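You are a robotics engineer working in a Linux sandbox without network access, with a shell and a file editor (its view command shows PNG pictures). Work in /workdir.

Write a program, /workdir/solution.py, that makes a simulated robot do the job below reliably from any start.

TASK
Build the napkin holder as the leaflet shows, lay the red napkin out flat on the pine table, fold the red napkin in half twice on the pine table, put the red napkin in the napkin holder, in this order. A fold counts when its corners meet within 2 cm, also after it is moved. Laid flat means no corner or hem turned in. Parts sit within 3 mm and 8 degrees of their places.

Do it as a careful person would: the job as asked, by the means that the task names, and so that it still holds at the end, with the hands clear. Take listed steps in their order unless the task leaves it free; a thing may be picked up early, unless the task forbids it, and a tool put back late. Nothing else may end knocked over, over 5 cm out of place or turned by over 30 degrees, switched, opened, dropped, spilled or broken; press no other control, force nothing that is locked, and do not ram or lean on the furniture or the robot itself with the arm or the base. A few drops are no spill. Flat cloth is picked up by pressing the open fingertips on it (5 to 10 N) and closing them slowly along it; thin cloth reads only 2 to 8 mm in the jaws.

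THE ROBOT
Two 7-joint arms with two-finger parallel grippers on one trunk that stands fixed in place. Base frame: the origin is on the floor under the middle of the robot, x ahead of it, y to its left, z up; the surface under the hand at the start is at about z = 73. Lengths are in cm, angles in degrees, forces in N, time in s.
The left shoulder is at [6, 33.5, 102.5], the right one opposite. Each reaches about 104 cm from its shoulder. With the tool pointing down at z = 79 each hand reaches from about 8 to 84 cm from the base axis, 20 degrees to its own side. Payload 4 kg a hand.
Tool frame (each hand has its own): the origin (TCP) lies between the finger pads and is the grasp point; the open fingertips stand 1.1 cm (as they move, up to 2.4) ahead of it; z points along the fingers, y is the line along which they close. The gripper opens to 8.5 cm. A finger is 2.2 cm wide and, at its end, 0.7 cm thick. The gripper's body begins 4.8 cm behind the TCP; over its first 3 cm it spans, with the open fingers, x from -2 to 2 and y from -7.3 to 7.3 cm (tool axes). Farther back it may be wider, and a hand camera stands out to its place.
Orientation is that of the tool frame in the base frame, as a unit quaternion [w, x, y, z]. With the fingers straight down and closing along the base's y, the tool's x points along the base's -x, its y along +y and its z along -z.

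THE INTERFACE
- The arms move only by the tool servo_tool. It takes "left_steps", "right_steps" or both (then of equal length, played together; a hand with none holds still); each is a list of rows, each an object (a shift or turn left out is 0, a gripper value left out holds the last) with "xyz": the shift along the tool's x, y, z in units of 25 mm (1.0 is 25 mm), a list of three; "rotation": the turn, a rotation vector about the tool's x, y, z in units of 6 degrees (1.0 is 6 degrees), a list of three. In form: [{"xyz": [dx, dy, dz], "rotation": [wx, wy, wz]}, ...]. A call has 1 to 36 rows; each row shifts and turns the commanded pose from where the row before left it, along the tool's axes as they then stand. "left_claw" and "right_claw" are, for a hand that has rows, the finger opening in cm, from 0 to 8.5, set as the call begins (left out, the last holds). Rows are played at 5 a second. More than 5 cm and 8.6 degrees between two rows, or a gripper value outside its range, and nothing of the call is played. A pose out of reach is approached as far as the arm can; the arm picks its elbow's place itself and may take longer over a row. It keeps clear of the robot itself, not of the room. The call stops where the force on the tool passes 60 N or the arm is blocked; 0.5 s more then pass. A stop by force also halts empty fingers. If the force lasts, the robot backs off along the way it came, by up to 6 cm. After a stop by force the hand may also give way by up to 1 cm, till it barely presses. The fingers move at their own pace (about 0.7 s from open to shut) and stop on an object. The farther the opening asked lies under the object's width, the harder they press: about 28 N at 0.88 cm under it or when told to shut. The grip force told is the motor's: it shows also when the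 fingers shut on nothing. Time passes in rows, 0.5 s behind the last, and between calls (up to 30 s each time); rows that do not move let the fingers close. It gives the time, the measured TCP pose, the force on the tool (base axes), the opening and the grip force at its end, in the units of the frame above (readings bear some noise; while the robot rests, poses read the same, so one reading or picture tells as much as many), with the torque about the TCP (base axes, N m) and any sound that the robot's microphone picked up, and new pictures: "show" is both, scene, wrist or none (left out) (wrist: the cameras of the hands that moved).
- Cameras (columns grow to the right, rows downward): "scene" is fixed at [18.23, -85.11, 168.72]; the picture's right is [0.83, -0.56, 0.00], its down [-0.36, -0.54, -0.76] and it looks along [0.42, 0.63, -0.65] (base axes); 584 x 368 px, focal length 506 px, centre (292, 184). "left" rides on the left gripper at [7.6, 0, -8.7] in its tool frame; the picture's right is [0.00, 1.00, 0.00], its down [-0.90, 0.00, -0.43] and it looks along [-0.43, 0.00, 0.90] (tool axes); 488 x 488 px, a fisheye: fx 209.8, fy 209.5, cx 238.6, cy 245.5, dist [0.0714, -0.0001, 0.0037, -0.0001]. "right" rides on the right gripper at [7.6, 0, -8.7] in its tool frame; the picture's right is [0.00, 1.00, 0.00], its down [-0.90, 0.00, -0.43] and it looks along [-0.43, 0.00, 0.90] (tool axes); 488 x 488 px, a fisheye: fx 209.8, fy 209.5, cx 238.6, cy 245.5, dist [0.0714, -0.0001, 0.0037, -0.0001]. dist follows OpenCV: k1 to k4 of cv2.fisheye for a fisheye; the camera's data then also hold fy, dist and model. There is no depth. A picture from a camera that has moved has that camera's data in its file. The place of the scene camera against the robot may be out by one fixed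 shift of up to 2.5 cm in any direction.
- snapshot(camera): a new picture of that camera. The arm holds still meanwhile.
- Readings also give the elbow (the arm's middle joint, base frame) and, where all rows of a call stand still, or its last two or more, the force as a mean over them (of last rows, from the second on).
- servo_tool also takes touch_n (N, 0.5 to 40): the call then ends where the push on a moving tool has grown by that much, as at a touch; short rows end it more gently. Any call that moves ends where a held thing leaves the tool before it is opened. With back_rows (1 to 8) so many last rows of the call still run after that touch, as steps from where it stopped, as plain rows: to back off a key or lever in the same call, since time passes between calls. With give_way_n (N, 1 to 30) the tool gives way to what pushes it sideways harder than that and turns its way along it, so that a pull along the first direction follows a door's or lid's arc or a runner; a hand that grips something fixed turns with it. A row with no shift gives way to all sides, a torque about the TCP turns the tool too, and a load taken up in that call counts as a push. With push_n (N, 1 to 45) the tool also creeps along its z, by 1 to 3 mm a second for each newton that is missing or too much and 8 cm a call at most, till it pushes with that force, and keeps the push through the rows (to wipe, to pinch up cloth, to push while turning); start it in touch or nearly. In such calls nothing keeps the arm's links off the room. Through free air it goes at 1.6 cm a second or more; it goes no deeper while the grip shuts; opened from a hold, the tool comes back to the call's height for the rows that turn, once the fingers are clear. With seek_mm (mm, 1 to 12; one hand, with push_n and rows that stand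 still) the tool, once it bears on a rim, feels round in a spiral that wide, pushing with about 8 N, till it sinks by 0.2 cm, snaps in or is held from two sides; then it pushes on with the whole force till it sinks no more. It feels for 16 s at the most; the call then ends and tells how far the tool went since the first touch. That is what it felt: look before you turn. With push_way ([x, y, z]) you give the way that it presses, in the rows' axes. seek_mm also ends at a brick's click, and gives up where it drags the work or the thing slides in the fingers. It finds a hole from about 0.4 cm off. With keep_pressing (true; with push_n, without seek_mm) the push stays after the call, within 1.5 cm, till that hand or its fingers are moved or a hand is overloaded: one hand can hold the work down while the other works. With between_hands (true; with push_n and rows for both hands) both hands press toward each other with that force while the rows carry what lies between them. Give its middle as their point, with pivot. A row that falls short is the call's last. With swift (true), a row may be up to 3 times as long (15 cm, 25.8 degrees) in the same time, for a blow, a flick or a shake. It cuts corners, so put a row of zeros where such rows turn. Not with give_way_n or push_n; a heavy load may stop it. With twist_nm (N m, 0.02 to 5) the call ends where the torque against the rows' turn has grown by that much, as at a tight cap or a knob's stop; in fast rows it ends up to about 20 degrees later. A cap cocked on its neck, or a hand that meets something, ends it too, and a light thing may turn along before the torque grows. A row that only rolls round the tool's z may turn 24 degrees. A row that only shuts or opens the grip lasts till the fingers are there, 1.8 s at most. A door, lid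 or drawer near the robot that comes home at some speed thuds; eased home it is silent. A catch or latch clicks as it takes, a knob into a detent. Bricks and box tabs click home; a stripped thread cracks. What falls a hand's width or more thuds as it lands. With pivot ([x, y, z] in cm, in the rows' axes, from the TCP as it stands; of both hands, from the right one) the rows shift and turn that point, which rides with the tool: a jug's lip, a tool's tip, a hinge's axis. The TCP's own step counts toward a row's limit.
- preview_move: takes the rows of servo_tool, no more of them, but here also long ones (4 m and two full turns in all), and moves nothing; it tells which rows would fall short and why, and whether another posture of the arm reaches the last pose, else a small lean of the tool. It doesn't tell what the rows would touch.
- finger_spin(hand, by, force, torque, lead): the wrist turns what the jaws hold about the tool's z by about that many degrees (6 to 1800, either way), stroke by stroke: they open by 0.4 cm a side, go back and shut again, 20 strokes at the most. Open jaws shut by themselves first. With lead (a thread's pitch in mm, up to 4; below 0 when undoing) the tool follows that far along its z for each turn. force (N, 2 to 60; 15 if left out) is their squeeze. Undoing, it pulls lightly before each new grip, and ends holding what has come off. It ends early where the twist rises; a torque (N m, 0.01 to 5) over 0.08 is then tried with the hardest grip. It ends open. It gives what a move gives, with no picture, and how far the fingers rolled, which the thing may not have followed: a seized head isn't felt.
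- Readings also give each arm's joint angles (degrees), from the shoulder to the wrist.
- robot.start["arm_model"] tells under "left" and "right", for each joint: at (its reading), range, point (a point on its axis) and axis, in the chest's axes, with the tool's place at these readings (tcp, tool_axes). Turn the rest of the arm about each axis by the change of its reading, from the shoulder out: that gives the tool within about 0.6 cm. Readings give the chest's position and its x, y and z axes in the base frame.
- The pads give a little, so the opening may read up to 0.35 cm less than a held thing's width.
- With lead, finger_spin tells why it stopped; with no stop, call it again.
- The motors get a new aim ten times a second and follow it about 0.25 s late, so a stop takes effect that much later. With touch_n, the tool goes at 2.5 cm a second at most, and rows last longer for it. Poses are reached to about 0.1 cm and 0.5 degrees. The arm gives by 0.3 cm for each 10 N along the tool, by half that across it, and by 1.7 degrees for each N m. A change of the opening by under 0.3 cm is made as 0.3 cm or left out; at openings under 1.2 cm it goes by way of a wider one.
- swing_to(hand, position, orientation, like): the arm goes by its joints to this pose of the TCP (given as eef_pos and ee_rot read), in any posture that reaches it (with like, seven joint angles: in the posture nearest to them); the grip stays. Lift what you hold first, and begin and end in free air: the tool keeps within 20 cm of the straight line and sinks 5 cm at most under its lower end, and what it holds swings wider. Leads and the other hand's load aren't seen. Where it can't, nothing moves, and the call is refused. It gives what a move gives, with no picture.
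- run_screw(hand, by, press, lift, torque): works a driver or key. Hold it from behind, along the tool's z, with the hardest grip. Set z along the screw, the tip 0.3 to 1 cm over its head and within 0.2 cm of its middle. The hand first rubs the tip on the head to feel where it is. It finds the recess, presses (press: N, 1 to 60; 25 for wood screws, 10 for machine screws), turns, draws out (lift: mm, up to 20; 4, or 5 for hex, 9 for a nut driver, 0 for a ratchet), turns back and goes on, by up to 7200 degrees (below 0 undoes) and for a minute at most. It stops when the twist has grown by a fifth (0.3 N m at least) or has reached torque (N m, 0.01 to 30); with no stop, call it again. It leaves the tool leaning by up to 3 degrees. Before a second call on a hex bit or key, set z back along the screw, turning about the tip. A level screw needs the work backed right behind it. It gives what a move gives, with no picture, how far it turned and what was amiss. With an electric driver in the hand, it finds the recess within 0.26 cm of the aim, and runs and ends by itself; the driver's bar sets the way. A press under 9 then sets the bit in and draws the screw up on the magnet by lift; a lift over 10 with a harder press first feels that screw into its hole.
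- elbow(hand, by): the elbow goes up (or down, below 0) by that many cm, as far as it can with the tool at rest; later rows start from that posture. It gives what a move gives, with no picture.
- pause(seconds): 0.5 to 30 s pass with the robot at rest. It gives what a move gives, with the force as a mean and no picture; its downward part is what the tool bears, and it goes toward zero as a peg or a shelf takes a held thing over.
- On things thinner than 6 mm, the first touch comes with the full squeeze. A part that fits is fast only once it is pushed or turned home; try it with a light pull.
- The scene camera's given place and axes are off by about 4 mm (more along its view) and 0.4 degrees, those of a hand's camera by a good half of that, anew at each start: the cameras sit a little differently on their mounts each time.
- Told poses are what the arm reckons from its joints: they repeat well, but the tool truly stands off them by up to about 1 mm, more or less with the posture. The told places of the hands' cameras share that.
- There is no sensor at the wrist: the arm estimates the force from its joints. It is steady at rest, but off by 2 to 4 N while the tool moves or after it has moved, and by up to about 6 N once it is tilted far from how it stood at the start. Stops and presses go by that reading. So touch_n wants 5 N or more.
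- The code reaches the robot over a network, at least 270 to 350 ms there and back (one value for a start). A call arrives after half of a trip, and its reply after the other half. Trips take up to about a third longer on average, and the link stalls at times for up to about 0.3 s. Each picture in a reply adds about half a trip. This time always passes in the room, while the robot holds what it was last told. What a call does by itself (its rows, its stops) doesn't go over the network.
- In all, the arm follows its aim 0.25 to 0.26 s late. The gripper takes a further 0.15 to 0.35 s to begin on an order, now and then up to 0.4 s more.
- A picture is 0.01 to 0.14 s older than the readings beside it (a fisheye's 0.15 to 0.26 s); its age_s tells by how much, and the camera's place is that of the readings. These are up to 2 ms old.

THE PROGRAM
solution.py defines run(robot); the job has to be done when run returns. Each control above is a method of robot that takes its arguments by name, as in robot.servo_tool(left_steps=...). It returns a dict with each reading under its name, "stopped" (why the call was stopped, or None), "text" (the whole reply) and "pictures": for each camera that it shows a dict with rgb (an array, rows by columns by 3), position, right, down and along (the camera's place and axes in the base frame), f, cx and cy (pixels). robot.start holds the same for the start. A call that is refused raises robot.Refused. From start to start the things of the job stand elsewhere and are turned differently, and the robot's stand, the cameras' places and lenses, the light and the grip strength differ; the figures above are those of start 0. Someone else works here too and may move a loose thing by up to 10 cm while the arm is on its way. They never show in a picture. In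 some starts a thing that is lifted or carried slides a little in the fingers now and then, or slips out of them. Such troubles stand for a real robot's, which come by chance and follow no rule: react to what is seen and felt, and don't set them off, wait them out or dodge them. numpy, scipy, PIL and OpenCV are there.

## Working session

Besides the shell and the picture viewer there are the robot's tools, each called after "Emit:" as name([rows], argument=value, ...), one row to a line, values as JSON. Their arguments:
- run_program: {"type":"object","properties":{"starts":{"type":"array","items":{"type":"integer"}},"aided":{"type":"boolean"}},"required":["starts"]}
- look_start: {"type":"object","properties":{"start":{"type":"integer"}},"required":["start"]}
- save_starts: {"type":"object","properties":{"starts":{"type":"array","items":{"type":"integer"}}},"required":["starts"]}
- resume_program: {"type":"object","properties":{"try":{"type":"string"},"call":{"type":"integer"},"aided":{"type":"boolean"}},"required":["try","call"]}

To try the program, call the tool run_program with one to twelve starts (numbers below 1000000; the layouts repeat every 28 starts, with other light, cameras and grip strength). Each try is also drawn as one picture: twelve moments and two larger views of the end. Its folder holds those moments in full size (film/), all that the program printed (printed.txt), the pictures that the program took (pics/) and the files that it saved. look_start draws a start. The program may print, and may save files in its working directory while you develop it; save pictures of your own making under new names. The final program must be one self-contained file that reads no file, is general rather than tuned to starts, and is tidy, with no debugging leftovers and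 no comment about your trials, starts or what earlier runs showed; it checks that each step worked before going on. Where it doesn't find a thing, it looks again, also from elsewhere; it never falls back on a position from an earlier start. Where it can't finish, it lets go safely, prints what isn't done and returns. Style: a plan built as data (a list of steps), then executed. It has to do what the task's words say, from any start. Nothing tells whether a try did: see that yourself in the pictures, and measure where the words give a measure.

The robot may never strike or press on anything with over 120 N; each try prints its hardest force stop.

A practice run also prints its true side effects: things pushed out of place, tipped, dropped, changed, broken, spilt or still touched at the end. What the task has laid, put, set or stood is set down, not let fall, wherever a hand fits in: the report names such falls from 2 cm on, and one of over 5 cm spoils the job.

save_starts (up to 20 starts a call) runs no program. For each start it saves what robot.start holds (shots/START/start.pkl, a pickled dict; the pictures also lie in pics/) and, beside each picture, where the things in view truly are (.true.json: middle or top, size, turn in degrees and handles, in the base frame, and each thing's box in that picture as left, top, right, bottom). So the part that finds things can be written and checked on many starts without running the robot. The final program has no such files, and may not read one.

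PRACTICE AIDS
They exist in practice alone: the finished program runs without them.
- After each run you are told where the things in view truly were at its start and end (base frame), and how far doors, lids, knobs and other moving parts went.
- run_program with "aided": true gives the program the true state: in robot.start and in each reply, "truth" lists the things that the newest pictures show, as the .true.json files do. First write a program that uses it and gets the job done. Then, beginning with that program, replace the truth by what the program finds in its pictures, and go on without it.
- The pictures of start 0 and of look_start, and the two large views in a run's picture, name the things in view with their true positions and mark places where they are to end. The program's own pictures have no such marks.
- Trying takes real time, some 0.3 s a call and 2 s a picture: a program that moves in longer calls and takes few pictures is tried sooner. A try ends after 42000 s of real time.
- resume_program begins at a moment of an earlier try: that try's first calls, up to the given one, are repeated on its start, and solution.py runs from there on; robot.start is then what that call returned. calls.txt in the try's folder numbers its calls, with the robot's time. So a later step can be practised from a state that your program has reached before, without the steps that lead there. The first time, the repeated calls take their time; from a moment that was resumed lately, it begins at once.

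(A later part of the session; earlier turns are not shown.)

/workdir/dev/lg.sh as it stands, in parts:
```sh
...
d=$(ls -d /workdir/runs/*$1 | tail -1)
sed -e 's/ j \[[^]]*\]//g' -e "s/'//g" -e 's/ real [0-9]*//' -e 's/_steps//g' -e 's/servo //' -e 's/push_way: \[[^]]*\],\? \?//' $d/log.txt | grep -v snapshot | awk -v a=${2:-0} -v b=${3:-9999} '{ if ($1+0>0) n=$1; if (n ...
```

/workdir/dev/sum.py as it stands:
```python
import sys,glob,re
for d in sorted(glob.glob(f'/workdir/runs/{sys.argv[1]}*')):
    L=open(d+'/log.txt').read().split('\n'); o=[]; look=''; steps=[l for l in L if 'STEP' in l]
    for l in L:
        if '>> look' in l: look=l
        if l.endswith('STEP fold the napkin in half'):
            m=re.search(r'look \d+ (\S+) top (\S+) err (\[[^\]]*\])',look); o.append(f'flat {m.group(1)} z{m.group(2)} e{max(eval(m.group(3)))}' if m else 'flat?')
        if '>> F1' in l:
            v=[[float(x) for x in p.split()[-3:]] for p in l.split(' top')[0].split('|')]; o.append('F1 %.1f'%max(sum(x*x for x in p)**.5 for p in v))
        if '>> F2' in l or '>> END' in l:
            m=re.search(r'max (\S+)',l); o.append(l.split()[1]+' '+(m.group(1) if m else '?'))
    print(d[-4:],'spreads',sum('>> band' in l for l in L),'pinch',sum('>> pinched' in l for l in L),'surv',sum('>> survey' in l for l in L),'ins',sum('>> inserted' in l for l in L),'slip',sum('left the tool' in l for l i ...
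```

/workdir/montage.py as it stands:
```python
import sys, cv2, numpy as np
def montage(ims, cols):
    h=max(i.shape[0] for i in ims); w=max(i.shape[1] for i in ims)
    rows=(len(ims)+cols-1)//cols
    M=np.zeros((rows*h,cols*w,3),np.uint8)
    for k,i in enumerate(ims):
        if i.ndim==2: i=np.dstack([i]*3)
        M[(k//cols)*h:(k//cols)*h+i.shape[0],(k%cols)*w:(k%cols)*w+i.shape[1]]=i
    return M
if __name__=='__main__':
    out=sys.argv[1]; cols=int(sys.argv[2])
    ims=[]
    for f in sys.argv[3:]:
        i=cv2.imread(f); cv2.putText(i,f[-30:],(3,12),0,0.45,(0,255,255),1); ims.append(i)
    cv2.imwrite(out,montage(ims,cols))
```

Emit:
run_program(starts=[1112,1115,1130,1131,1132,1133,1135,1136,1137,1138], aided=true)

```text
start 1112: the program ran to its end; ended at 849 s after 382 calls; force stops 0; side effects: none; picture: runs/074_start1112/film.png
truly, at the start (base frame, cm): napkin holder middle [70.7, -9.8, 75.0], turned -85.0 degrees; long picket fence middle [86.6, -38.8, 76.3], turned 105.0 degrees; long picket fence middle [67.6, -37.8, 76.3], turned -160.0 degrees; long picket fence middle [76.3, -38.6, 76.3], turned 77.0 degrees; turned green tree middle [71.8, -29.2, 77.4], turned 150.0 degrees; turned green tree middle [70.4, -46.4, 76.2], turned 39.0 degrees; turned green tree middle [58.2, -28.2, 77.4], turned -66.0 degrees; turned green tree middle [55.6, -37.8, 76.2], turned 157.0 degrees; red napkin middle [76.3, 32.7, 74.6], its own corners [[79.4, 35.7, 73.1], [82.3, 28.3, 73.9], [74.1, 24.1, 73.1], [70.3, 44.3, 73.1]], 32% lying open; pine table top [69.5, -31.3, 73.0], turned -85.0 degrees; napkin holder top [70.7, -9.8, 75.8], turned -85.0 degrees; brown project board middle [71.5, -18.1, 73.6], turned -85.0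 degrees
truly, at the end (base frame, cm): napkin holder middle [67.5, -10.2, 75.0], turned -86.0 degrees; long picket fence middle [68.3, -21.3, 77.1], turned -176.0 degrees; long picket fence middle [66.6, 1.0, 77.1], turned -176.0 degrees; long picket fence middle [78.6, -9.3, 77.1], turned 94.0 degrees; turned green tree middle [79.5, -20.5, 78.2], turned 164.0 degrees; turned green tree middle [77.8, 1.9, 78.2], turned 60.0 degrees; turned green tree middle [57.1, -22.2, 78.2], turned -126.0 degrees; turned green tree middle [55.4, 0.2, 78.2], turned -179.0 degrees; red napkin middle [67.3, -9.2, 76.2], its own corners [[60.0, -2.2, 75.9], [59.1, -3.1, 75.9], [59.7, -2.7, 75.9], [60.0, -2.8, 76.4]], 25% lying open; pine table top [69.5, -31.3, 73.0], turned -85.0 degrees; napkin holder top [67.5, -10.2, 75.8], turned -86.0 degrees; brown project board middle [71.5, -18.1, 73.6], turned -85.0 degrees; carton leaflet middle [65.6, 75.1, 86.3], turned -85.0 degrees
All steps are done.
SEATED 7 max 1.3 at -10.3 8.0 : 0

start 1115: the program ran to its end; ended at 844 s after 397 calls; force stops 0; side effects: none; picture: runs/074_start1115/film.png
truly, at the start (base frame, cm): napkin holder middle [65.8, -10.0, 75.0], turned -91.0 degrees; long picket fence middle [78.0, -32.9, 76.3], turned -91.0 degrees; long picket fence middle [59.6, -39.5, 76.3], turned 88.0 degrees; long picket fence middle [64.8, -29.0, 76.3], turned -45.0 degrees; turned green tree middle [71.7, -48.1, 74.3], turned 176.0 degrees; turned green tree middle [65.8, -36.5, 77.4], turned 177.0 degrees; turned green tree middle [49.2, -21.0, 76.2], turned -165.0 degrees; turned green tree middle [44.3, -27.8, 76.2], turned -78.0 degrees; red napkin middle [77.7, 34.3, 74.4], its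 own corners [[80.5, 36.0, 73.1], [84.8, 29.6, 73.1], [78.6, 23.9, 73.1], [69.4, 45.2, 73.1]], 34% lying open; pine table top [62.6, -28.8, 73.0], turned -91.0 degrees; napkin holder top [65.8, -10.0, 75.8], turned -91.0 degrees; brown project board middle [65.7, -18.3, 73.6], turned -91.0 degrees
truly, at the end (base frame, cm): napkin holder middle [65.6, -10.0, 75.0], turned -91.0 degrees; long picket fence middle [65.5, -21.1, 77.1], turned 179.0 degrees; long picket fence middle [65.8, 1.2, 77.1], turned 179.0 degrees; long picket fence middle [76.9, -10.1, 77.1], turned 89.0 degrees; turned green tree middle [54.6, 1.4, 78.2], turned -50.0 degrees; turned green tree middle [77.0, 1.1, 78.2], turned -155.0 degrees; turned green tree middle [76.7, -21.3, 78.2], turned -158.0 degrees; turned green tree middle [54.3, -21.0, 78.2], turned -80.0 degrees; red napkin middle [65.0, -9.4, 76.4], its own corners [[58.7, -1.2, 76.2], [58.5, -2.1, 76.1], [59.0, -1.7, 75.9], [59.0, -1.8, 76.6]], 24% lying open; pine table top [62.6, -28.8, 73.0], turned -91.0 degrees; napkin holder top [65.6, -10.0, 75.8], turned -91.0 degrees; brown project board middle [65.7, -18.3, 73.6], turned -91.0 degrees; carton leaflet middle [69.2, 77.5, 86.3], turned -91.0 degrees
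All steps are done.
SEATED 7 max 0.9 at -7.1 8.2 : -0

start 1130: the program ran to its end; ended at 919 s after 421 calls; force stops 0; side effects: none; picture: runs/074_start1130/film.png
truly, at the start (base frame, cm): napkin holder middle [70.2, -6.6, 75.0], turned -97.0 degrees; long picket fence middle [79.7, -30.8, 76.3], turned -97.0 degrees; long picket fence middle [74.6, -30.1, 76.3], turned -97.0 degrees; long picket fence middle [62.2, -34.8, 76.3], turned 70.0 degrees; turned green tree middle [70.4, -31.0, 77.4], turned 180.0 degrees; turned green tree middle [66.4, -41.1, 76.2], turned -111.0 degrees; turned green tree middle [51.1, -16.2, 76.2], turned -163.0 degrees; turned green tree middle [46.0, -30.4, 74.3], turned -47.0 degrees; red napkin middle [78.8, 30.2, 74.7], its own corners [[81.5, 31.1, 73.1], [85.4, 23.4, 73.1], [77.6, 22.0, 73.1], [74.0, 44.0, 73.2]], 32% lying open; pine table top [64.5, -27.3, 73.0], turned -97.0 degrees; napkin holder top [70.2, -6.6, 75.8], turned -97.0 degrees; brown project board middle [69.2, -14.8, 73.6], turned -97.0 degrees
truly, at the end (base frame, cm): napkin holder middle [70.1, -7.2, 75.0], turned -98.0 degrees; long picket fence middle [68.5, -18.2, 77.1], turned 172.0 degrees; long picket fence middle [71.7, 3.9, 77.1], turned -8.0 degrees; long picket fence middle [81.2, -8.8, 77.1], turned 82.0 degrees; turned green tree middle [82.8, 2.4, 78.2], turned -162.0 degrees; turned green tree middle [79.6, -19.8, 78.2], turned -20.0 degrees; turned green tree middle [60.6, 5.5, 78.2], turned -118.0 degrees; turned green tree middle [57.5, -16.7, 78.2], turned 33.0 degrees; red napkin middle [69.8, -6.3, 76.3], its own corners [[64.2, 2.4, 76.1], [63.7, 1.7, 76.0], [64.1, 2.0, 75.9], [64.3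, 1.4, 76.2]], 25% lying open; pine table top [64.5, -27.3, 73.0], turned -97.0 degrees; napkin holder top [70.1, -7.2, 75.8], turned -98.0 degrees; brown project board middle [69.2, -14.8, 73.6], turned -97.0 degrees
All steps are done.
SEATED 7 max 1.0 at -7.1 7.7 : 0.

start 1131: the program ran to its end; ended at 737 s after 355 calls; force stops 0; side effects: none; picture: runs/074_start1131/film.png
truly, at the start (base frame, cm): napkin holder middle [64.1, -7.2, 75.0], turned -92.0 degrees; long picket fence middle [75.7, -30.5, 76.3], turned -92.0 degrees; long picket fence middle [69.5, -26.0, 76.3], turned -38.0 degrees; long picket fence middle [58.3, -32.1, 76.3], turned -6.0 degrees; turned green tree middle [67.2, -32.7, 77.4], turned -9.0 degrees; turned green tree middle [67.8, -41.5, 76.2], turned 38.0 degrees; turned green tree middle [44.4, -22.7, 76.2], turned -171.0 degrees; turned green tree middle [42.2, -29.1, 76.2], turned 77.0 degrees; red napkin middle [71.7, 30.3, 74.4], its own corners [[75.8, 33.6, 73.1], [79.2, 29.4, 75.8], [71.7, 15.4, 73.1], [62.1, 39.1, 73.1]], 37% lying open; pine table top [60.2, -28.4, 73.0], turned -92.0 degrees; napkin holder top [64.1, -7.2, 75.8], turned -92.0 degrees; brown project board middle [63.8, -15.5, 73.6], turned -92.0 degrees
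truly, at the end (base frame, cm): napkin holder middle [63.8, -7.3, 75.0], turned -91.0 degrees; long picket fence middle [63.7, -18.5, 77.1], turned 179.0 degrees; long picket fence middle [64.1, 3.9, 77.1], turned -1.0 degrees; long picket fence middle [75.1, -7.5, 77.1], turned 89.0 degrees; turned green tree middle [75.3, 3.7, 78.2], turned 24.0 degrees; turned green tree middle [52.8, 4.1, 78.2], turned 174.0 degrees; turned green tree middle [52.4, -18.3, 78.2], turned -167.0 degrees; turned green tree middle [74.8, -18.7, 78.2], turned 66.0 degrees; red napkin middle [63.5, -5.8, 76.1], its own corners [[56.7, 1.4, 76.3], [56.4, 1.4, 76.1], [56.6, 1.8, 76.0], [56.5, 0.6, 76.9]], 25% lying open; pine table top [60.2, -28.4, 73.0], turned -92.0 degrees; napkin holder top [63.8, -7.3, 75.8], turned -91.0 degrees; brown project board middle [63.8, -15.5, 73.6], turned -92.0 degrees
All steps are done.
SEATED 7 max 1.5 at -7.8 8.2 : 0.

start 1132: the program ran to its end; ended at 753 s after 359 calls; force stops 0; side effects: none; picture: runs/074_start1132/film.png
truly, at the start (base frame, cm): napkin holder middle [69.9, -11.6, 75.0], turned -101.0 degrees; long picket fence middle [77.0, -44.2, 76.3], turned 93.0 degrees; long picket fence middle [69.5, -33.8, 76.3], turned 117.0 degrees; long picket fence middle [65.2, -45.9, 75.8], turned -71.0 degrees; turned green tree middle [57.2, -45.8, 76.2], turned -74.0 degrees; turned green tree middle [59.0, -37.0, 77.4], turned 108.0 degrees; turned green tree middle [49.5, -21.6, 76.2], turned -150.0 degrees; turned green tree middle [44.6, -29.9, 76.2], turned 140.0 degrees; red napkin middle [86.1, 19.6, 74.5], its own corners [[90.6, 21.0, 73.1], [91.4, 12.1, 74.5], [79.2, 6.1, 73.4], [80.7, 33.7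, 73.1]], 39% lying open; pine table top [62.8, -31.9, 73.0], turned -101.0 degrees; napkin holder top [69.9, -11.6, 75.8], turned -101.0 degrees; brown project board middle [68.3, -19.8, 73.6], turned -101.0 degrees
truly, at the end (base frame, cm): napkin holder middle [69.9, -12.3, 75.0], turned -102.0 degrees; long picket fence middle [67.6, -23.2, 77.1], turned 168.0 degrees; long picket fence middle [72.1, -1.3, 77.1], turned 168.0 degrees; long picket fence middle [80.8, -14.6, 77.1], turned 78.0 degrees; turned green tree middle [83.1, -3.6, 78.2], turned -45.0 degrees; turned green tree middle [61.2, 1.0, 78.2], turned 137.0 degrees; turned green tree middle [56.6, -21.0, 78.2], turned -128.0 degrees; turned green tree middle [78.5, -25.6, 78.2], turned 143.0 degrees; red napkin middle [70.6, -10.9, 76.4], its own corners [[64.2, -2.8, 75.9], [64.1, -3.7, 75.9], [64.5, -3.4, 75.9], [64.7, -4.2, 76.2]], 24% lying open; pine table top [62.8, -31.9, 73.0], turned -101.0 degrees; napkin holder top [69.9, -12.3, 75.8], turned -102.0 degrees; brown project board middle [68.3, -19.8, 73.6], turned -101.0 degrees
All steps are done.
SEATED 7 max 1.5 at -7.0 6.9 : -0

start 1133: the program ran to its end; ended at 788 s after 365 calls; force stops 0; side effects: none; picture: runs/074_start1133/film.png
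truly, at the start (base frame, cm): napkin holder middle [68.1, 1.0, 75.0], turned -86.0 degrees; long picket fence middle [82.3, -20.7, 76.3], turned -86.0 degrees; long picket fence middle [77.1, -21.1, 76.3], turned -86.0 degrees; long picket fence middle [74.5, -25.5, 76.3], turned 94.0 degrees; turned green tree middle [65.5, -20.2, 77.4], turned -90.0 degrees; turned green tree middle [67.0, -34.7, 76.2], turned 32.0 degrees; turned green tree middle [49.7, -24.0, 76.2], turned 84.0 degrees; turned green tree middle [55.5, -24.8, 77.4], turned -120.0 degrees; red napkin middle [73.9, 31.5, 74.4], its own corners [[77.2, 34.8, 73.1], [81.8, 27.8, 73.8], [73.1, 17.2, 73.2], [64.8, 41.3, 73.1]], 36% lying open; pine table top [66.6, -20.4, 73.0], turned -86.0 degrees; napkin holder top [68.1, 1.0, 75.8], turned -86.0 degrees
truly, at the end (base frame, cm): napkin holder middle [66.4, 0.4, 75.0], turned -86.0 degrees; long picket fence middle [67.2, -10.7, 77.1], turned -176.0 degrees; long picket fence middle [65.5, 11.6, 77.1], turned -176.0 degrees; long picket fence middle [77.6, 1.3, 77.1], turned 94.0 degrees; turned green tree middle [78.4, -9.9, 78.2], turned -81.0 degrees; turned green tree middle [54.4, 10.8, 78.2], turned 80.0 degrees; turned green tree middle [56.1, -11.6, 78.2], turned 94.0 degrees; turned green tree middle [76.7, 12.4, 78.2], turned -103.0 degrees; red napkin middle [66.2, 1.4, 76.1], its own corners [[58.6, 8.4, 76.2], [58.4, 7.9, 75.9], [58.7, 8.1, 75.9], [58.5, 7.8, 76.2]], 26% lying open; pine table top [66.6, -20.4, 73.0], turned -86.0 degrees; napkin holder top [66.4, 0.4, 75.8], turned -86.0 degrees; brown project board middle [68.7, -7.2, 73.6], turned -86.0 degrees
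All steps are done.
SEATED 7 max 0.6 at -9.0 7.7 : 0.

start 1135: the program ran to its end; ended at 817 s after 379 calls; force stops 0; side effects: none; picture: runs/074_start1135/film.png
truly, at the start (base frame, cm): napkin holder middle [69.5, -4.5, 75.0], turned -96.0 degrees; long picket fence middle [74.9, -37.5, 75.1], turned 177.0 degrees; long picket fence middle [74.2, -28.0, 76.3], turned -96.0 degrees; long picket fence middle [69.1, -27.4, 76.3], turned -96.0 degrees; turned green tree middle [63.4, -27.3, 77.4], turned -3.0 degrees; turned green tree middle [61.3, -38.9, 76.2], turned -24.0 degrees; turned green tree middle [49.9, -25.1, 76.2], turned -20.0 degrees; turned green tree middle [57.0, -26.8, 77.4], turned 33.0 degrees; red napkin middle [77.9, 33.4, 74.7], its own corners [[81.5, 34.7, 73.1], [83.5, 26.4, 73.1], [75.2, 25.6, 73.1], [74.9, 46.6, 73.1]], 31% lying open; pine table top [64.1, -25.3, 73.0], turned -96.0 degrees; napkin holder top [69.5, -4.5, 75.8], turned -96.0 degrees; brown project board middle [68.6, -12.8, 73.6], turned -96.0 degrees; green t-shirt middle [72.7, -63.4, 76.3], its own corners (two of the hem, then the upper outer ends) [[66.1, -63.3, 73.1], [71.0, -63.4, 73.1], [74.9, -73.7, 73.1], [68.1, -55.6, 73.1]], the middle of its top edge [80.4, -65.6, 73.2], 19% lying open
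truly, at the end (base frame, cm): napkin holder middle [69.3, -5.0, 75.0], turned -98.0 degrees; long picket fence middle [80.4, -6.4, 77.1], turned -97.0 degrees; long picket fence middle [70.7, 6.2, 77.1], turned 172.0 degrees; long picket fence middle [67.8, -16.0, 77.1], turned 172.0 degrees; turned green tree middle [81.8, 4.7, 78.2], turned 26.0 degrees; turned green tree middle [59.6, 7.6, 78.2], turned -44.0 degrees; turned green tree middle [56.7, -14.6, 78.2], turned 11.0 degrees; turned green tree middle [78.9, -17.6, 78.2], turned 35.0 degrees; red napkin middle [69.4, -3.4, 76.1], its own corners [[62.8, 3.6, 77.3], [62.1, 4.0, 76.1], [62.0, 4.1, 76.3], [62.9, 4.3, 76.6]], 26% lying open; pine table top [64.1, -25.3, 73.0], turned -96.0 degrees; napkin holder top [69.3, -5.0, 75.8], turned -98.0 degrees; brown project board middle [68.6, -12.8, 73.6], turned -96.0 degrees; green t-shirt middle [72.7, -63.4, 76.3], its own corners (two of the hem, then the upper outer ends) [[66.1, -63.3, 73.1], [71.0, -63.4, 73.1], [74.9, -73.7, 73.1], [68.1, -55.6, 73.1]], the middle of its top edge [80.4, -65.6, 73.2], 19% lying open
All steps are done.
SEATED 7 max 1.4 at -7.9 7.7 : 0.

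start 1136: the program ran to its end; ended at 738 s after 361 calls; force stops 0; side effects: none; picture: runs/074_start1136/film.png
truly, at the start (base frame, cm): napkin holder middle [66.6, 1.3, 75.0], turned -89.0 degrees; long picket fence middle [77.0, -26.6, 76.3], turned -31.0 degrees; long picket fence middle [73.6, -33.0, 75.1], turned 177.0 degrees; long picket fence middle [65.3, -24.2, 76.3], turned -149.0 degrees; turned green tree middle [77.3, -16.3, 77.4], turned -168.0 degrees; turned green tree middle [61.9, -30.7, 76.2], turned -18.0 degrees; turned green tree middle [46.9, -13.2, 76.2], turned 78.0 degrees; turned green tree middle [55.5, -25.6, 77.4], turned -89.0 degrees; red napkin middle [70.4, 36.3, 74.7], its own corners [[74.1, 39.3, 73.1], [79.2, 33.1, 73.1], [69.5, 28.7, 73.1], [64.9, 47.7, 73.1]], 32% lying open; pine table top [63.8, -20.0, 73.0], turned -89.0 degrees; napkin holder top [66.6, 1.3, 75.8], turned -89.0 degrees; brown project board middle [66.8, -7.0, 73.6], turned -89.0 degrees
truly, at the end (base frame, cm): napkin holder middle [66.5, 1.4, 75.0], turned -90.0 degrees; long picket fence middle [66.5, -9.7, 77.1], turned 0.0 degrees; long picket fence middle [77.7, 1.5, 77.1], turned -90.0 degrees; long picket fence middle [66.4, 12.6, 77.1], turned -179.0 degrees; turned green tree middle [77.8, -9.7, 78.2], turned -163.0 degrees; turned green tree middle [55.2, 12.6, 78.2], turned 15.0 degrees; turned green tree middle [55.4, -9.9, 78.2], turned 88.0 degrees; turned green tree middle [77.6, 12.7, 78.2], turned -60.0 degrees; red napkin middle [66.6, 2.4, 76.1], its own corners [[58.9, 9.5, 76.0], [58.9, 8.6, 75.9], [59.5, 8.6, 75.9], [59.2, 9.0, 76.3]], 26% lying open; pine table top [63.8, -20.0, 73.0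], turned -89.0 degrees; napkin holder top [66.5, 1.4, 75.8], turned -90.0 degrees; brown project board middle [66.8, -6.9, 73.6], turned -89.0 degrees; green t-shirt middle [77.1, -56.7, 76.3], its own corners (two of the hem, then the upper outer ends) [[70.6, -57.4, 73.1], [75.4, -56.9, 73.1], [80.6, -66.6, 73.1], [71.6, -49.5, 73.1]], the middle of its top edge [85.0, -57.9, 73.2], 19% lying open
All steps are done.
SEATED 7 max 1.1 at -7.3 7.8 : -0

start 1137: the program ran to its end; ended at 1151 s after 524 calls; force stops 0; side effects: napkin is still touched; picture: runs/074_start1137/film.png
truly, at the start (base frame, cm): napkin holder middle [67.5, -6.2, 75.0], turned -92.0 degrees; long picket fence middle [79.4, -29.3, 76.3], turned -92.0 degrees; long picket fence middle [67.7, -24.1, 76.3], turned 172.0 degrees; long picket fence middle [69.4, -34.9, 76.3], turned -98.0 degrees; turned green tree middle [60.9, -44.3, 74.3], turned -175.0 degrees; turned green tree middle [78.1, -39.3, 76.2], turned 6.0 degrees; turned green tree middle [53.2, -32.8, 77.4], turned 175.0 degrees; turned green tree middle [47.5, -30.4, 76.2], turned -69.0 degrees; red napkin middle [69.3, 27.7, 74.6], its own corners [[74.2, 29.0, 73.1], [73.0, 20.3, 73.1], [67.6, 16.4, 73.1], [62.0, 41.0, 73.1]], 35% lying open; pine table top [63.8, -27.4, 73.0], turned -92.0 degrees; napkin holder top [67.5, -6.2, 75.8], turned -92.0 degrees; brown project board middle [67.3, -14.5, 73.6], turned -92.0 degrees
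truly, at the end (base frame, cm): napkin holder middle [67.4, -6.7, 75.0], turned -91.0 degrees; long picket fence middle [67.2, -17.9, 77.1], turned 179.0 degrees; long picket fence middle [78.6, -6.9, 77.1], turned -91.0 degrees; long picket fence middle [67.6, 4.5, 77.1], turned 179.0 degrees; turned green tree middle [56.0, -17.7, 78.2], turned 83.0 degrees; turned green tree middle [56.4, 4.7, 78.2], turned 53.0 degrees; turned green tree middle [78.4, -18.1, 78.2], turned -175.0 degrees; turned green tree middle [78.8, 4.3, 78.2], turned -45.0 degrees; red napkin middle [43.5, 30.5, 73.4], its own corners [[50.5, 22.2, 73.8], [50.7, 22.5, 73.2], [49.6, 22.1, 73.1], [50.3, 23.1, 74.1]], 26% lying open; pine table top [63.8, -27.4, 73.0], turned -92.0 degrees; napkin holder top [67.4, -6.7, 75.8], turned -91.0 degrees; brown project board middle [67.3, -14.5, 73.6], turned -92.0 degrees
CAP time 523
SEATED 7 max 1.6 at -18.2 28.1 :

start 1138: the program ran to its end; ended at 749 s after 359 calls; force stops 0; side effects: none; picture: runs/074_start1138/film.png
truly, at the start (base frame, cm): napkin holder middle [69.3, -9.5, 75.0], turned -101.0 degrees; long picket fence middle [77.1, -34.3, 76.3], turned -101.0 degrees; long picket fence middle [72.0, -33.3, 76.3], turned -101.0 degrees; long picket fence middle [62.0, -34.6, 76.3], turned -24.0 degrees; turned green tree middle [60.6, -43.0, 76.2], turned -138.0 degrees; turned green tree middle [67.8, -43.2, 76.2], turned -144.0 degrees; turned green tree middle [57.0, -25.0, 77.4], turned -107.0 degrees; turned green tree middle [48.0, -20.9, 76.2], turned 81.0 degrees; red napkin middle [91.2, 19.5, 74.6], its own corners [[95.7, 21.1, 73.1], [96.5, 12.6, 73.2], [85.6, 10.5, 73.1], [88.3,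 32.8, 73.1]], 36% lying open; pine table top [62.1, -29.8, 73.0], turned -101.0 degrees; napkin holder top [69.3, -9.5, 75.8], turned -101.0 degrees; brown project board middle [67.7, -17.7, 73.6], turned -101.0 degrees
truly, at the end (base frame, cm): napkin holder middle [69.1, -10.2, 75.0], turned -102.0 degrees; long picket fence middle [66.7, -21.1, 77.1], turned 168.0 degrees; long picket fence middle [71.5, 0.7, 77.1], turned 168.0 degrees; long picket fence middle [80.1, -12.6, 77.1], turned 78.0 degrees; turned green tree middle [60.6, 3.1, 78.2], turned -93.0 degrees; turned green tree middle [55.8, -18.8, 78.2], turned -126.0 degrees; turned green tree middle [77.7, -23.6, 78.2], turned -165.0 degrees; turned green tree middle [82.5, -1.7, 78.2], turned 107.0 degrees; red napkin middle [69.1, -8.8, 76.1], its own corners [[63.5, -0.1, 76.1], [63.4, -0.5, 75.9], [63.7, -0.3, 75.9], [63.5, -0.7, 76.3]], 26% lying open; pine table top [62.1, -29.8, 73.0], turned -101.0 degrees; napkin holder top [69.1, -10.2, 75.8], turned -102.0 degrees; brown project board middle [67.7, -17.7, 73.6], turned -101.0 degrees
All steps are done.
SEATED 7 max 0.6 at -7.4 7.8 : -0
```

```bash
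cd /workdir && python dev/sum.py 074; grep -n "STEP\|>> band\|>> pinched\|>> tent\|>> look\|>> jut\|>> F[12]" runs/074_start1137/log.txt | cut -c1-170 | tail -70
```

```text
1112 spreads 1 pinch 2 surv 3 ins 8 slip 1 arm 0 steps 14 | flat 0.99 z74.1 e1.0 F1 1.3 F2 1.5 END 1.3
1115 spreads 1 pinch 2 surv 1 ins 7 slip 0 arm 0 steps 14 | flat 0.99 z73.7 e0.5 F1 1.1 F2 1.2 END 0.9
1130 spreads 1 pinch 2 surv 4 ins 7 slip 1 arm 0 steps 14 | flat 1.0 z73.6 e0.4 F1 0.9 F2 1.0 END 1.0
1131 spreads 1 pinch 2 surv 1 ins 7 slip 0 arm 0 steps 14 | flat 0.99 z73.9 e0.9 F1 1.0 F2 1.0 END 1.5
1132 spreads 1 pinch 2 surv 1 ins 7 slip 0 arm 0 steps 14 | flat 0.99 z73.7 e0.6 F1 0.7 F2 0.9 END 1.5
1133 spreads 1 pinch 2 surv 2 ins 7 slip 1 arm 0 steps 14 | flat 0.99 z73.4 e0.6 F1 0.8 F2 0.9 END 0.6
1135 spreads 2 pinch 3 surv 1 ins 7 slip 0 arm 0 steps 14 | flat 0.99 z73.8 e0.7 F1 0.8 F2 1.3 END 1.4
1136 spreads 1 pinch 2 surv 1 ins 7 slip 0 arm 0 steps 14 | flat 1.0 z73.6 e0.2 F1 1.2 F2 1.5 END 1.1
1137 spreads 3 pinch 12 surv 2 ins 7 slip 0 arm 0 steps 16 | flat 0.99 z73.5 e0.3 flat 1.0 z73.6 e0.3 flat 0.99 z73.9 e0.7 F1 1.3
1138 spreads 1 pinch 2 surv 1 ins 7 slip 1 arm 0 steps 14 | flat 0.99 z73.4 e0.4 F1 1.0 F2 0.7 END 0.6
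2:   >> STEP find the holder's base
19:   >> STEP set a fence in the back slot
56:   >> STEP set a fence in the left slot
88:   >> STEP set a fence in the right slot
118:   >> STEP set a tree in the back left hole
149:   >> STEP set a tree in the back right hole
180:   >> STEP set a tree in the front left hole
211:   >> STEP set a tree in the front right hole
297:   >> STEP see that the holder is complete
321:   >> STEP lay the napkin out flat
326:   >> look 250 0.35 top 78.5 err [28.0, 25.7, 3.0, 3.0] box [16.  19.2 23.6 16.1] [2.1 0.8 3.4 0.5] short 11.2
336:   >> look 258 0.62 top 78.0 err [19.0, 9.8, 0.4, 0.4] box [33.4 28.6 14.6 29.9] [5.2 0.7 1.5 2.5] short 15.6
347:   >> pinched [0.19, 0.17]
353:   >> band 1.0 1.0 29.0
360:   >> look 278 0.8 top 73.5 err [0.1, 0.1, 9.2, 8.4] box [23.9 30.5 24.7 30.2] [0.4 0.4 0.5 0.4] short 4.5
375:   >> look 291 0.99 top 73.5 err [0.0, 0.3, 0.3, 0.0] box [30.9 30.4 30.9 31. ] [0.6 0.3 0.3 0.3] short 0.8
376:   >> STEP fold the napkin in half
387:   >> pinched [0.0, 0.24]
390:   >> STEP lay the napkin out flat
394:   >> look 305 0.95 top 74.4 err [0.0, 1.6, 1.2, 0.0] box [28.  30.6 31.2 31.2] [0.5 0.4 0.6 0.5] short 2.2
405:   >> pinched [0.0, 0.17]
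411:   >> look 319 0.97 top 74.2 err [0.1, 1.7, 1.1, 0.1] box [29.1 30.  31.4 31.3] [0.7 0.7 0.5 0.5] short 2.2
422:   >> pinched [0.0, 0.19]
428:   >> look 333 0.97 top 74.3 err [0.0, 1.6, 0.7, 0.0] box [29.3 30.2 31.5 31.4] [0.6 0.6 0.6 0.5] short 2.3
439:   >> pinched [0.0, 0.19]
445:   >> look 347 0.97 top 74.3 err [0.4, 2.1, 0.2, 0.2] box [30.5 29.5 31.3 31.2] [0.8 1.2 0.4 0.4] short 2.6
456:   >> pinched [0.19, 0.24]
462:   >> band 1.0 1.0 29.0
469:   >> look 367 0.77 top 73.4 err [10.0, 10.9, 0.2, 0.2] box [23.2 31.3 23.3 30.4] [0.4 0.6 0.4 0.3] short 4.4
484:   >> look 380 1.0 top 73.6 err [0.0, 0.3, 0.3, 0.0] box [30.9 30.8 30.9 31. ] [0.4 0.5 0.3 0.4] short 0.8
485:   >> STEP fold the napkin in half
496:   >> pinched [0.12, 0.17]
500:   >> tent 7 [[12.5, 12.5], [10.5, 13.2]]
507:   >> STEP lay the napkin out flat
511:   >> look 401 0.81 top 75.1 err [2.3, 3.6, 3.0, 2.3] box [24.4 30.3 26.2 31. ] [0.4 0.5 0.6 0.5] short 4.6
522:   >> pinched [0.0, 0.24]
528:   >> look 415 0.82 top 75.8 err [0.1, 0.1, 6.4, 4.1] box [24.4 28.9 27.3 31.5] [0.5 0.8 0.6 0.7] short 4.9
539:   >> pinched [0.0, 0.19]
545:   >> look 429 0.82 top 75.7 err [0.1, 0.1, 6.3, 3.5] box [24.2 28.9 28.4 31.7] [0.5 1.7 0.9 0.8] short 5.0
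556:   >> pinched [0.0, 0.24]
562:   >> look 443 0.83 top 75.7 err [0.1, 0.1, 6.8, 3.5] box [23.7 29.1 28.7 31.6] [0.5 0.8 0.9 0.8] short 6.8
573:   >> pinched [0.19, 0.24]
580:   >> band 1.0 1.0 26.2
587:   >> look 463 0.76 top 73.7 err [0.2, 0.2, 12.7, 9.3] box [22.1 31.2 23.3 30.1] [0.4 0.3 0.4 0.3] short 5.1
602:   >> look 476 0.99 top 73.9 err [0.1, 0.2, 0.3, 0.7] box [30.8 31.2 30.9 30.5] [0.4 0.3 0.3 0.3] short 0.8
605:   >> look 478 0.99 top 73.9 err [0.1, 0.2, 0.3, 0.7] box [30.8 31.2 30.9 30.5] [0.3 0.3 0.3 0.2] short 0.7
606:   >> STEP fold the napkin in half
617:   >> pinched [0.19, 0.19]
621:   >> tent 7 [[11.1, 10.6], [10.7, 11.3]]
631:   >> look 499 0.5 top 74.3 err [0.2, 0.2, 30.0, 30.9] box [15.4 31.  15.4 31.1] [0.4 0.3 0.4 0.3] short 8.2
632:   >> F1 499 0-3 0.3 0.5 0.0 | 1-2 1.2 0.5 0.0 top 74.3 w [8.52, 3.48]
633:   >> STEP fold the napkin in half again
636:   >> jut 0.5 [1.5 7.4]
646:   >> look 509 0.5 top 74.3 err [0.6, 0.0, 30.0, 31.0] box [15.4 30.4 15.3 30.4] [0.4 0.4 0.4 0.8] short 8.2
647:   >> jut 0.6 [-0. -0.]
```

```bash
cd /workdir && for r in 341,347 381,388 399,405 450,456 516,522; do sed -n ${r}p runs/074_start1137/log.txt | sed -e 's/ T \[[^]]*\]//g; s/ j \[[^]]*\]//g; s/real [0-9]*//; s/_steps//g' | grep -v "^[0-9]* servo {[^}]*} t [0-9.]*  *| r" | cut -c1-250; echo; done
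```

```text
262 servo {'left': 3} t 547.0   | l [45.45, 41.86, 75.9] w 4.08 g 0.1 F [-0.3, -1.3, 1.9]
263 servo {'push_n': 7.0, 'push_way': [0.0, 0.0, 1.0], 'left': 5} t 548.9   | l [45.49, 41.86, 75.38] w 4.08 g 0.2 F [-0.8, -0.4, 2.8]
266 servo {'push_n': 7.0, 'left': 4, 'left_claw': 0.0, 'right': 4, 'right_claw': 0.0} t 558.5   | l [45.51, 41.87, 75.54] w 0.19 g 32.2 F [-1.3, -0.2, 5.3] | r [52.06, 16.24, 75.67] w 0.36 g 11.8 F [-1.6, -1.7, 7.0]
267 servo {'left': 2, 'right': 2} t 559.7   | l [45.46, 41.86, 76.35] w 0.19 g 31.6 F [-0.8, -0.2, -0.3] | r [51.93, 16.06, 76.13] w 0.17 g 5.5 F [-0.2, 0.2, -0.2]
   >> pinched [0.19, 0.17]

295 servo {'left': 3} t 626.5   | l [49.59, 46.02, 76.0] w 3.43 g 0.1 F [-1.6, -0.3, 3.5]
296 servo {'push_n': 7.0, 'push_way': [0.0, 0.0, 1.0], 'left': 5} t 628.3   | l [49.62, 46.07, 75.59] w 3.43 g 0.0 F [-1.5, 0.0, 4.1]
299 servo {'push_n': 7.0, 'left': 4, 'left_claw': 0.0, 'right': 4, 'right_claw': 0.0} t 637.9   | l [49.66, 46.08, 75.52] w 0.0 g 23.3 F [-2.4, 0.1, 6.8] | r [47.26, 18.16, 75.44] w 0.24 g 4.3 F [-2.6, -1.0, 7.1]
300 servo {'left': 2, 'right': 2} t 639.1   | l [49.58, 46.08, 76.41] w 0.0 g 23.2 F [-0.8, 0.4, 2.9] | r [47.17, 18.03, 76.15] w 0.24 g 4.3 F [-0.5, -0.4, -0.1]
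   >> pinched [0.0, 0.24]
301 servo {'left': 4, 'left_claw': 3.4, 'right': 4, 'right_claw': 3.4} t 641.3   | l [49.58, 46.08, 76.39] w 3.41 g 0.1 F [-0.8, 0.3, 2.9] | r [47.17, 18.03, 76.14] w 3.43 g 0.0 F [-0.8, -0.5, -0.2]

309 servo {'left': 3} t 660.8   | l [34.26, 19.73, 76.04] w 4.03 g 0.1 F [0.2, 0.3, 2.4]
310 servo {'push_n': 7.0, 'push_way': [0.0, 0.0, 1.0], 'left': 5} t 662.6   | l [34.24, 19.76, 75.6] w 4.03 g 0.0 F [0.2, -0.1, 3.0]
313 servo {'push_n': 7.0, 'left': 4, 'left_claw': 0.0, 'right': 4, 'right_claw': 0.0} t 668.6   | l [34.26, 19.75, 75.52] w 0.0 g 23.6 F [-0.5, -0.5, 8.4] | r [60.72, 18.19, 75.62] w 0.17 g 31.7 F [-1.6, -2.0, 6.7]
314 servo {'left': 2, 'right': 2} t 669.9   | l [34.24, 19.76, 76.41] w 0.0 g 23.7 F [-1.1, -0.8, 0.8] | r [60.62, 18.11, 76.08] w 0.17 g 31.7 F [-0.6, 0.1, 1.4]
   >> pinched [0.0, 0.17]

351 servo {'left': 3} t 760.9   | l [64.57, 41.28, 75.97] w 4.01 g 0.1 F [-0.9, -0.6, 2.9]
352 servo {'push_n': 7.0, 'push_way': [0.0, 0.0, 1.0], 'left': 5} t 762.7   | l [64.58, 41.23, 75.4] w 4.01 g 0.2 F [-2.0, -0.3, 3.5]
355 servo {'push_n': 7.0, 'left': 4, 'left_claw': 0.0, 'right': 4, 'right_claw': 0.0} t 772.4   | l [64.72, 41.29, 75.55] w 0.24 g 6.4 F [-1.5, 0.9, 6.5] | r [58.42, 14.68, 75.46] w 0.24 g 4.0 F [-0.7, 0.1, 7.1]
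356 servo {'left': 2, 'right': 2} t 773.6   | l [64.58, 41.27, 76.07] w 0.19 g 6.2 F [-4.0, 1.4, 0.4] | r [58.37, 14.54, 76.03] w 0.24 g 3.8 F [2.8, -0.3, 0.6]
   >> pinched [0.19, 0.24]

405 servo {'left': 3} t 885.8   | l [35.8, 23.9, 75.96] w 4.08 g 0.0 F [-2.2, 2.5, 4.5]
406 servo {'push_n': 7.0, 'push_way': [0.0, 0.0, 1.0], 'left': 5} t 887.6   | l [35.76, 23.93, 75.63] w 4.08 g 0.1 F [-2.3, 1.2, 3.9]
409 servo {'push_n': 7.0, 'left': 4, 'left_claw': 0.0, 'right': 4, 'right_claw': 0.0} t 897.3   | l [35.84, 23.94, 75.5] w 0.0 g 21.2 F [-3.3, 1.9, 6.7] | r [56.71, 16.37, 75.48] w 0.24 g 4.8 F [-0.4, -1.1, 6.3]
410 servo {'left': 2, 'right': 2} t 898.5   | l [35.78, 23.91, 76.47] w 0.0 g 21.7 F [-1.1, 1.4, 0.2] | r [56.56, 16.22, 75.94] w 0.24 g 4.4 F [0.2, -0.7, 1.6]
   >> pinched [0.0, 0.24]
```

```bash
cd /workdir && python - <<'E'
import cv2,sys
from montage import montage
ims=[cv2.imread(f'runs/074_start1137/top_{n}.png') for n in (291,305,319,333,347,401,415,443)]
cv2.imwrite('v/a.png',montage(ims,4))
E
```

```text
(no output)
```

View /workdir/v/a.png

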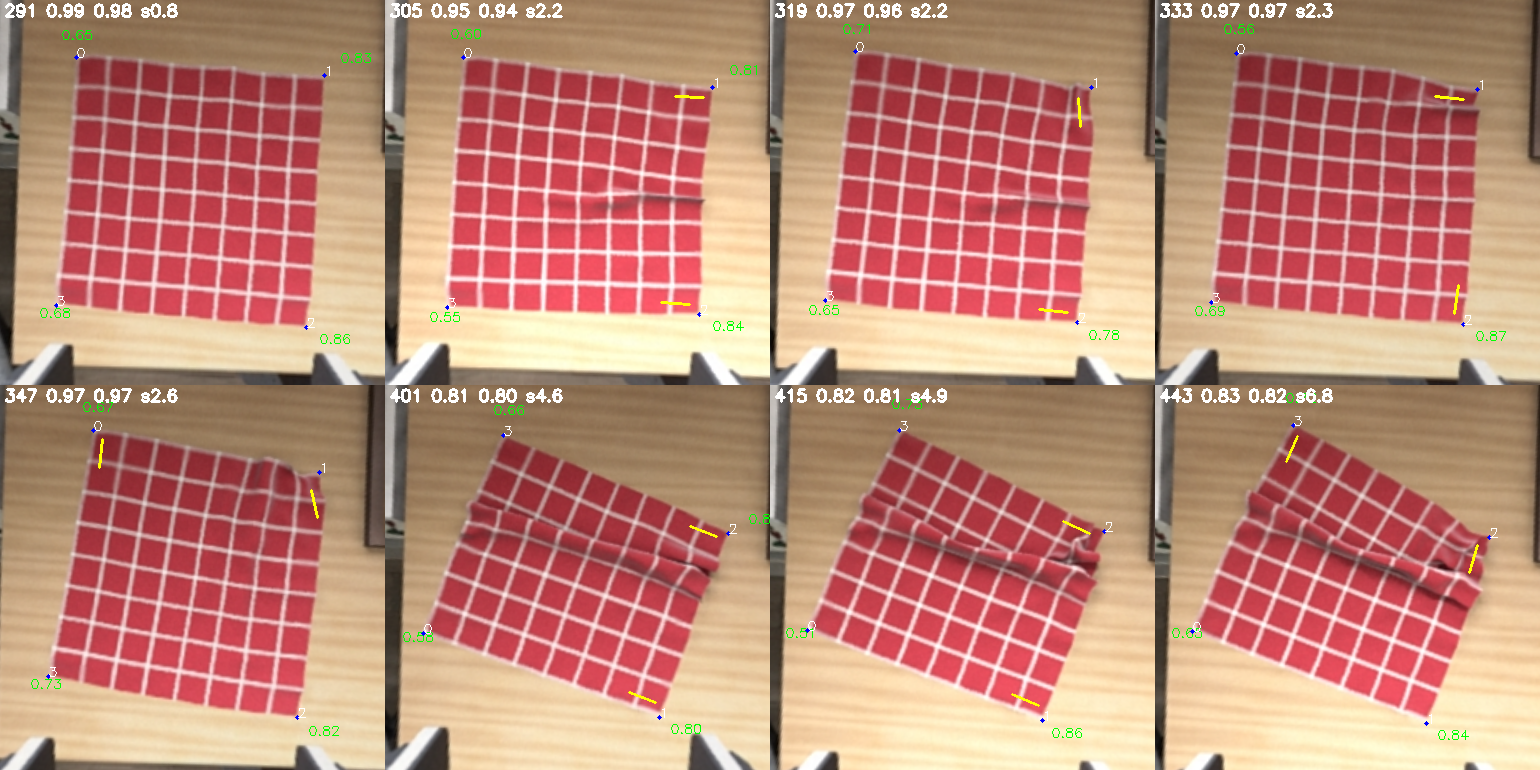

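```bash
cd /workdir && cat > dev/pinch_stats.py <<'E'
import glob,re,sys,numpy as np
R=[]
def rd(l,h):
    m=re.search(r'\| '+h[0]+r' \[([^\]]*)\] w (\S+) g (\S+) F \[([^\]]*)\]',l); return eval(m.group(1))[2],float(m.group(2)),eval(m.group(4))[2]
for f in sorted(g for a in sys.argv[1:] for g in glob.glob(f'runs/{a}*/log.txt')):
    L=open(f).read().split('\n'); op=0
    for i,l in enumerate(L):
        if '>> look' in l: op=float(l.split()[3])
        if '>> pinched' in l and ',' in l:
            tent=[x for x in L[i:i+6] if '>> tent' in x]; t=np.array(eval(tent[0].split('7 ',1)[1])) if tent and 'tent 7' in tent[0] else np.full((2,2),np.nan)
            for k,h in enumerate(('left','right')):
                try: a,b,c,d=rd(L[i-6+2*k],h),rd(L[i-5+2*k],h),rd(L[i-2],h),rd(L[i-1],h)
                except Exception: continue
                R.append((k,a[1]<3.7,op,a[2],b[2]-a[2],a[0]-b[0],c[2]-a[2],d[1],abs(t[k,0]-t[k,1])))
R=np.array(R,float); print(len(R))
for crease in (0,1):
  for k in (0,1):
    S=R[(R[:,0]==k)&(R[:,1]==crease)]
    for lo,hi in ((-9,0),(0,1),(1,2),(2,3),(3,9)):
        T=S[(S[:,3]>=lo)&(S[:,3]<hi)]
        if len(T): print('crease' if crease else 'corner','LR'[k],f'bias {lo}..{hi} n',len(T),'press %.1f sink %.2f shut %.1f'%tuple(np.median(T[:,4:7],0)),'missed',int((T[:,7]<=0.1).sum()),'uneven',int((T[:,8]>1.0).sum()),'%.2f'%np.nanmean(np.r_[T[:,8],0]))
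for lo,hi in ((-9,0.8),(0.8,2),(2,4),(4,6),(6,20)):
    T=R[(R[:,4]>=lo)&(R[:,4]<hi)]; print('press',lo,hi,len(T),'missed',int((T[:,7]<=0.1).sum()),'tents',int(np.isfinite(T[:,8]).sum()),'uneven',int((T[:,8]>1.0).sum()))
E
python dev/pinch_stats.py 069 070 071 072 074
```

```text
202
corner L bias -9..0 n 15 press 8.8 sink 0.59 shut 7.7 missed 0 uneven 0 0.00
corner L bias 0..1 n 21 press 7.4 sink 0.62 shut 6.7 missed 0 uneven 0 0.00
corner L bias 1..2 n 9 press 3.1 sink 0.58 shut 5.2 missed 0 uneven 0 0.00
corner L bias 2..3 n 6 press -0.6 sink 0.55 shut 4.2 missed 1 uneven 0 0.00
corner L bias 3..9 n 5 press 0.0 sink 0.35 shut 3.0 missed 5 uneven 0 0.00
corner R bias -9..0 n 17 press 6.7 sink 0.66 shut 7.7 missed 0 uneven 0 0.00
corner R bias 0..1 n 16 press 5.5 sink 0.61 shut 6.8 missed 0 uneven 0 0.00
corner R bias 1..2 n 16 press 3.2 sink 0.62 shut 5.9 missed 1 uneven 0 0.00
corner R bias 2..3 n 7 press 1.0 sink 0.57 shut 4.7 missed 0 uneven 0 0.00
crease L bias -9..0 n 12 press 8.6 sink 0.61 shut 8.3 missed 0 uneven 0 0.17
crease L bias 0..1 n 15 press 7.2 sink 0.64 shut 6.5 missed 0 uneven 0 0.27
crease L bias 1..2 n 13 press 3.6 sink 0.58 shut 5.3 missed 0 uneven 0 0.17
crease L bias 2..3 n 4 press 1.4 sink 0.60 shut 4.5 missed 0 uneven 0 0.08
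crease L bias 3..9 n 1 press 0.6 sink 0.41 shut 3.3 missed 1 uneven 0 0.00
crease R bias -9..0 n 9 press 8.5 sink 0.65 shut 7.8 missed 0 uneven 0 0.23
crease R bias 0..1 n 13 press 6.2 sink 0.63 shut 6.4 missed 0 uneven 0 0.28
crease R bias 1..2 n 17 press 4.2 sink 0.61 shut 5.8 missed 0 uneven 0 0.33
crease R bias 2..3 n 5 press 0.7 sink 0.63 shut 4.2 missed 0 uneven 1 0.72
crease R bias 3..9 n 1 press -0.6 sink 0.60 shut 5.6 missed 0 uneven 0 0.15
press -9 0.8 21 missed 7 tents 4 uneven 1
press 0.8 2 17 missed 0 tents 9 uneven 0
press 2 4 26 missed 1 tents 8 uneven 0
press 4 6 42 missed 0 tents 16 uneven 0
press 6 20 96 missed 0 tents 31 uneven 0
```

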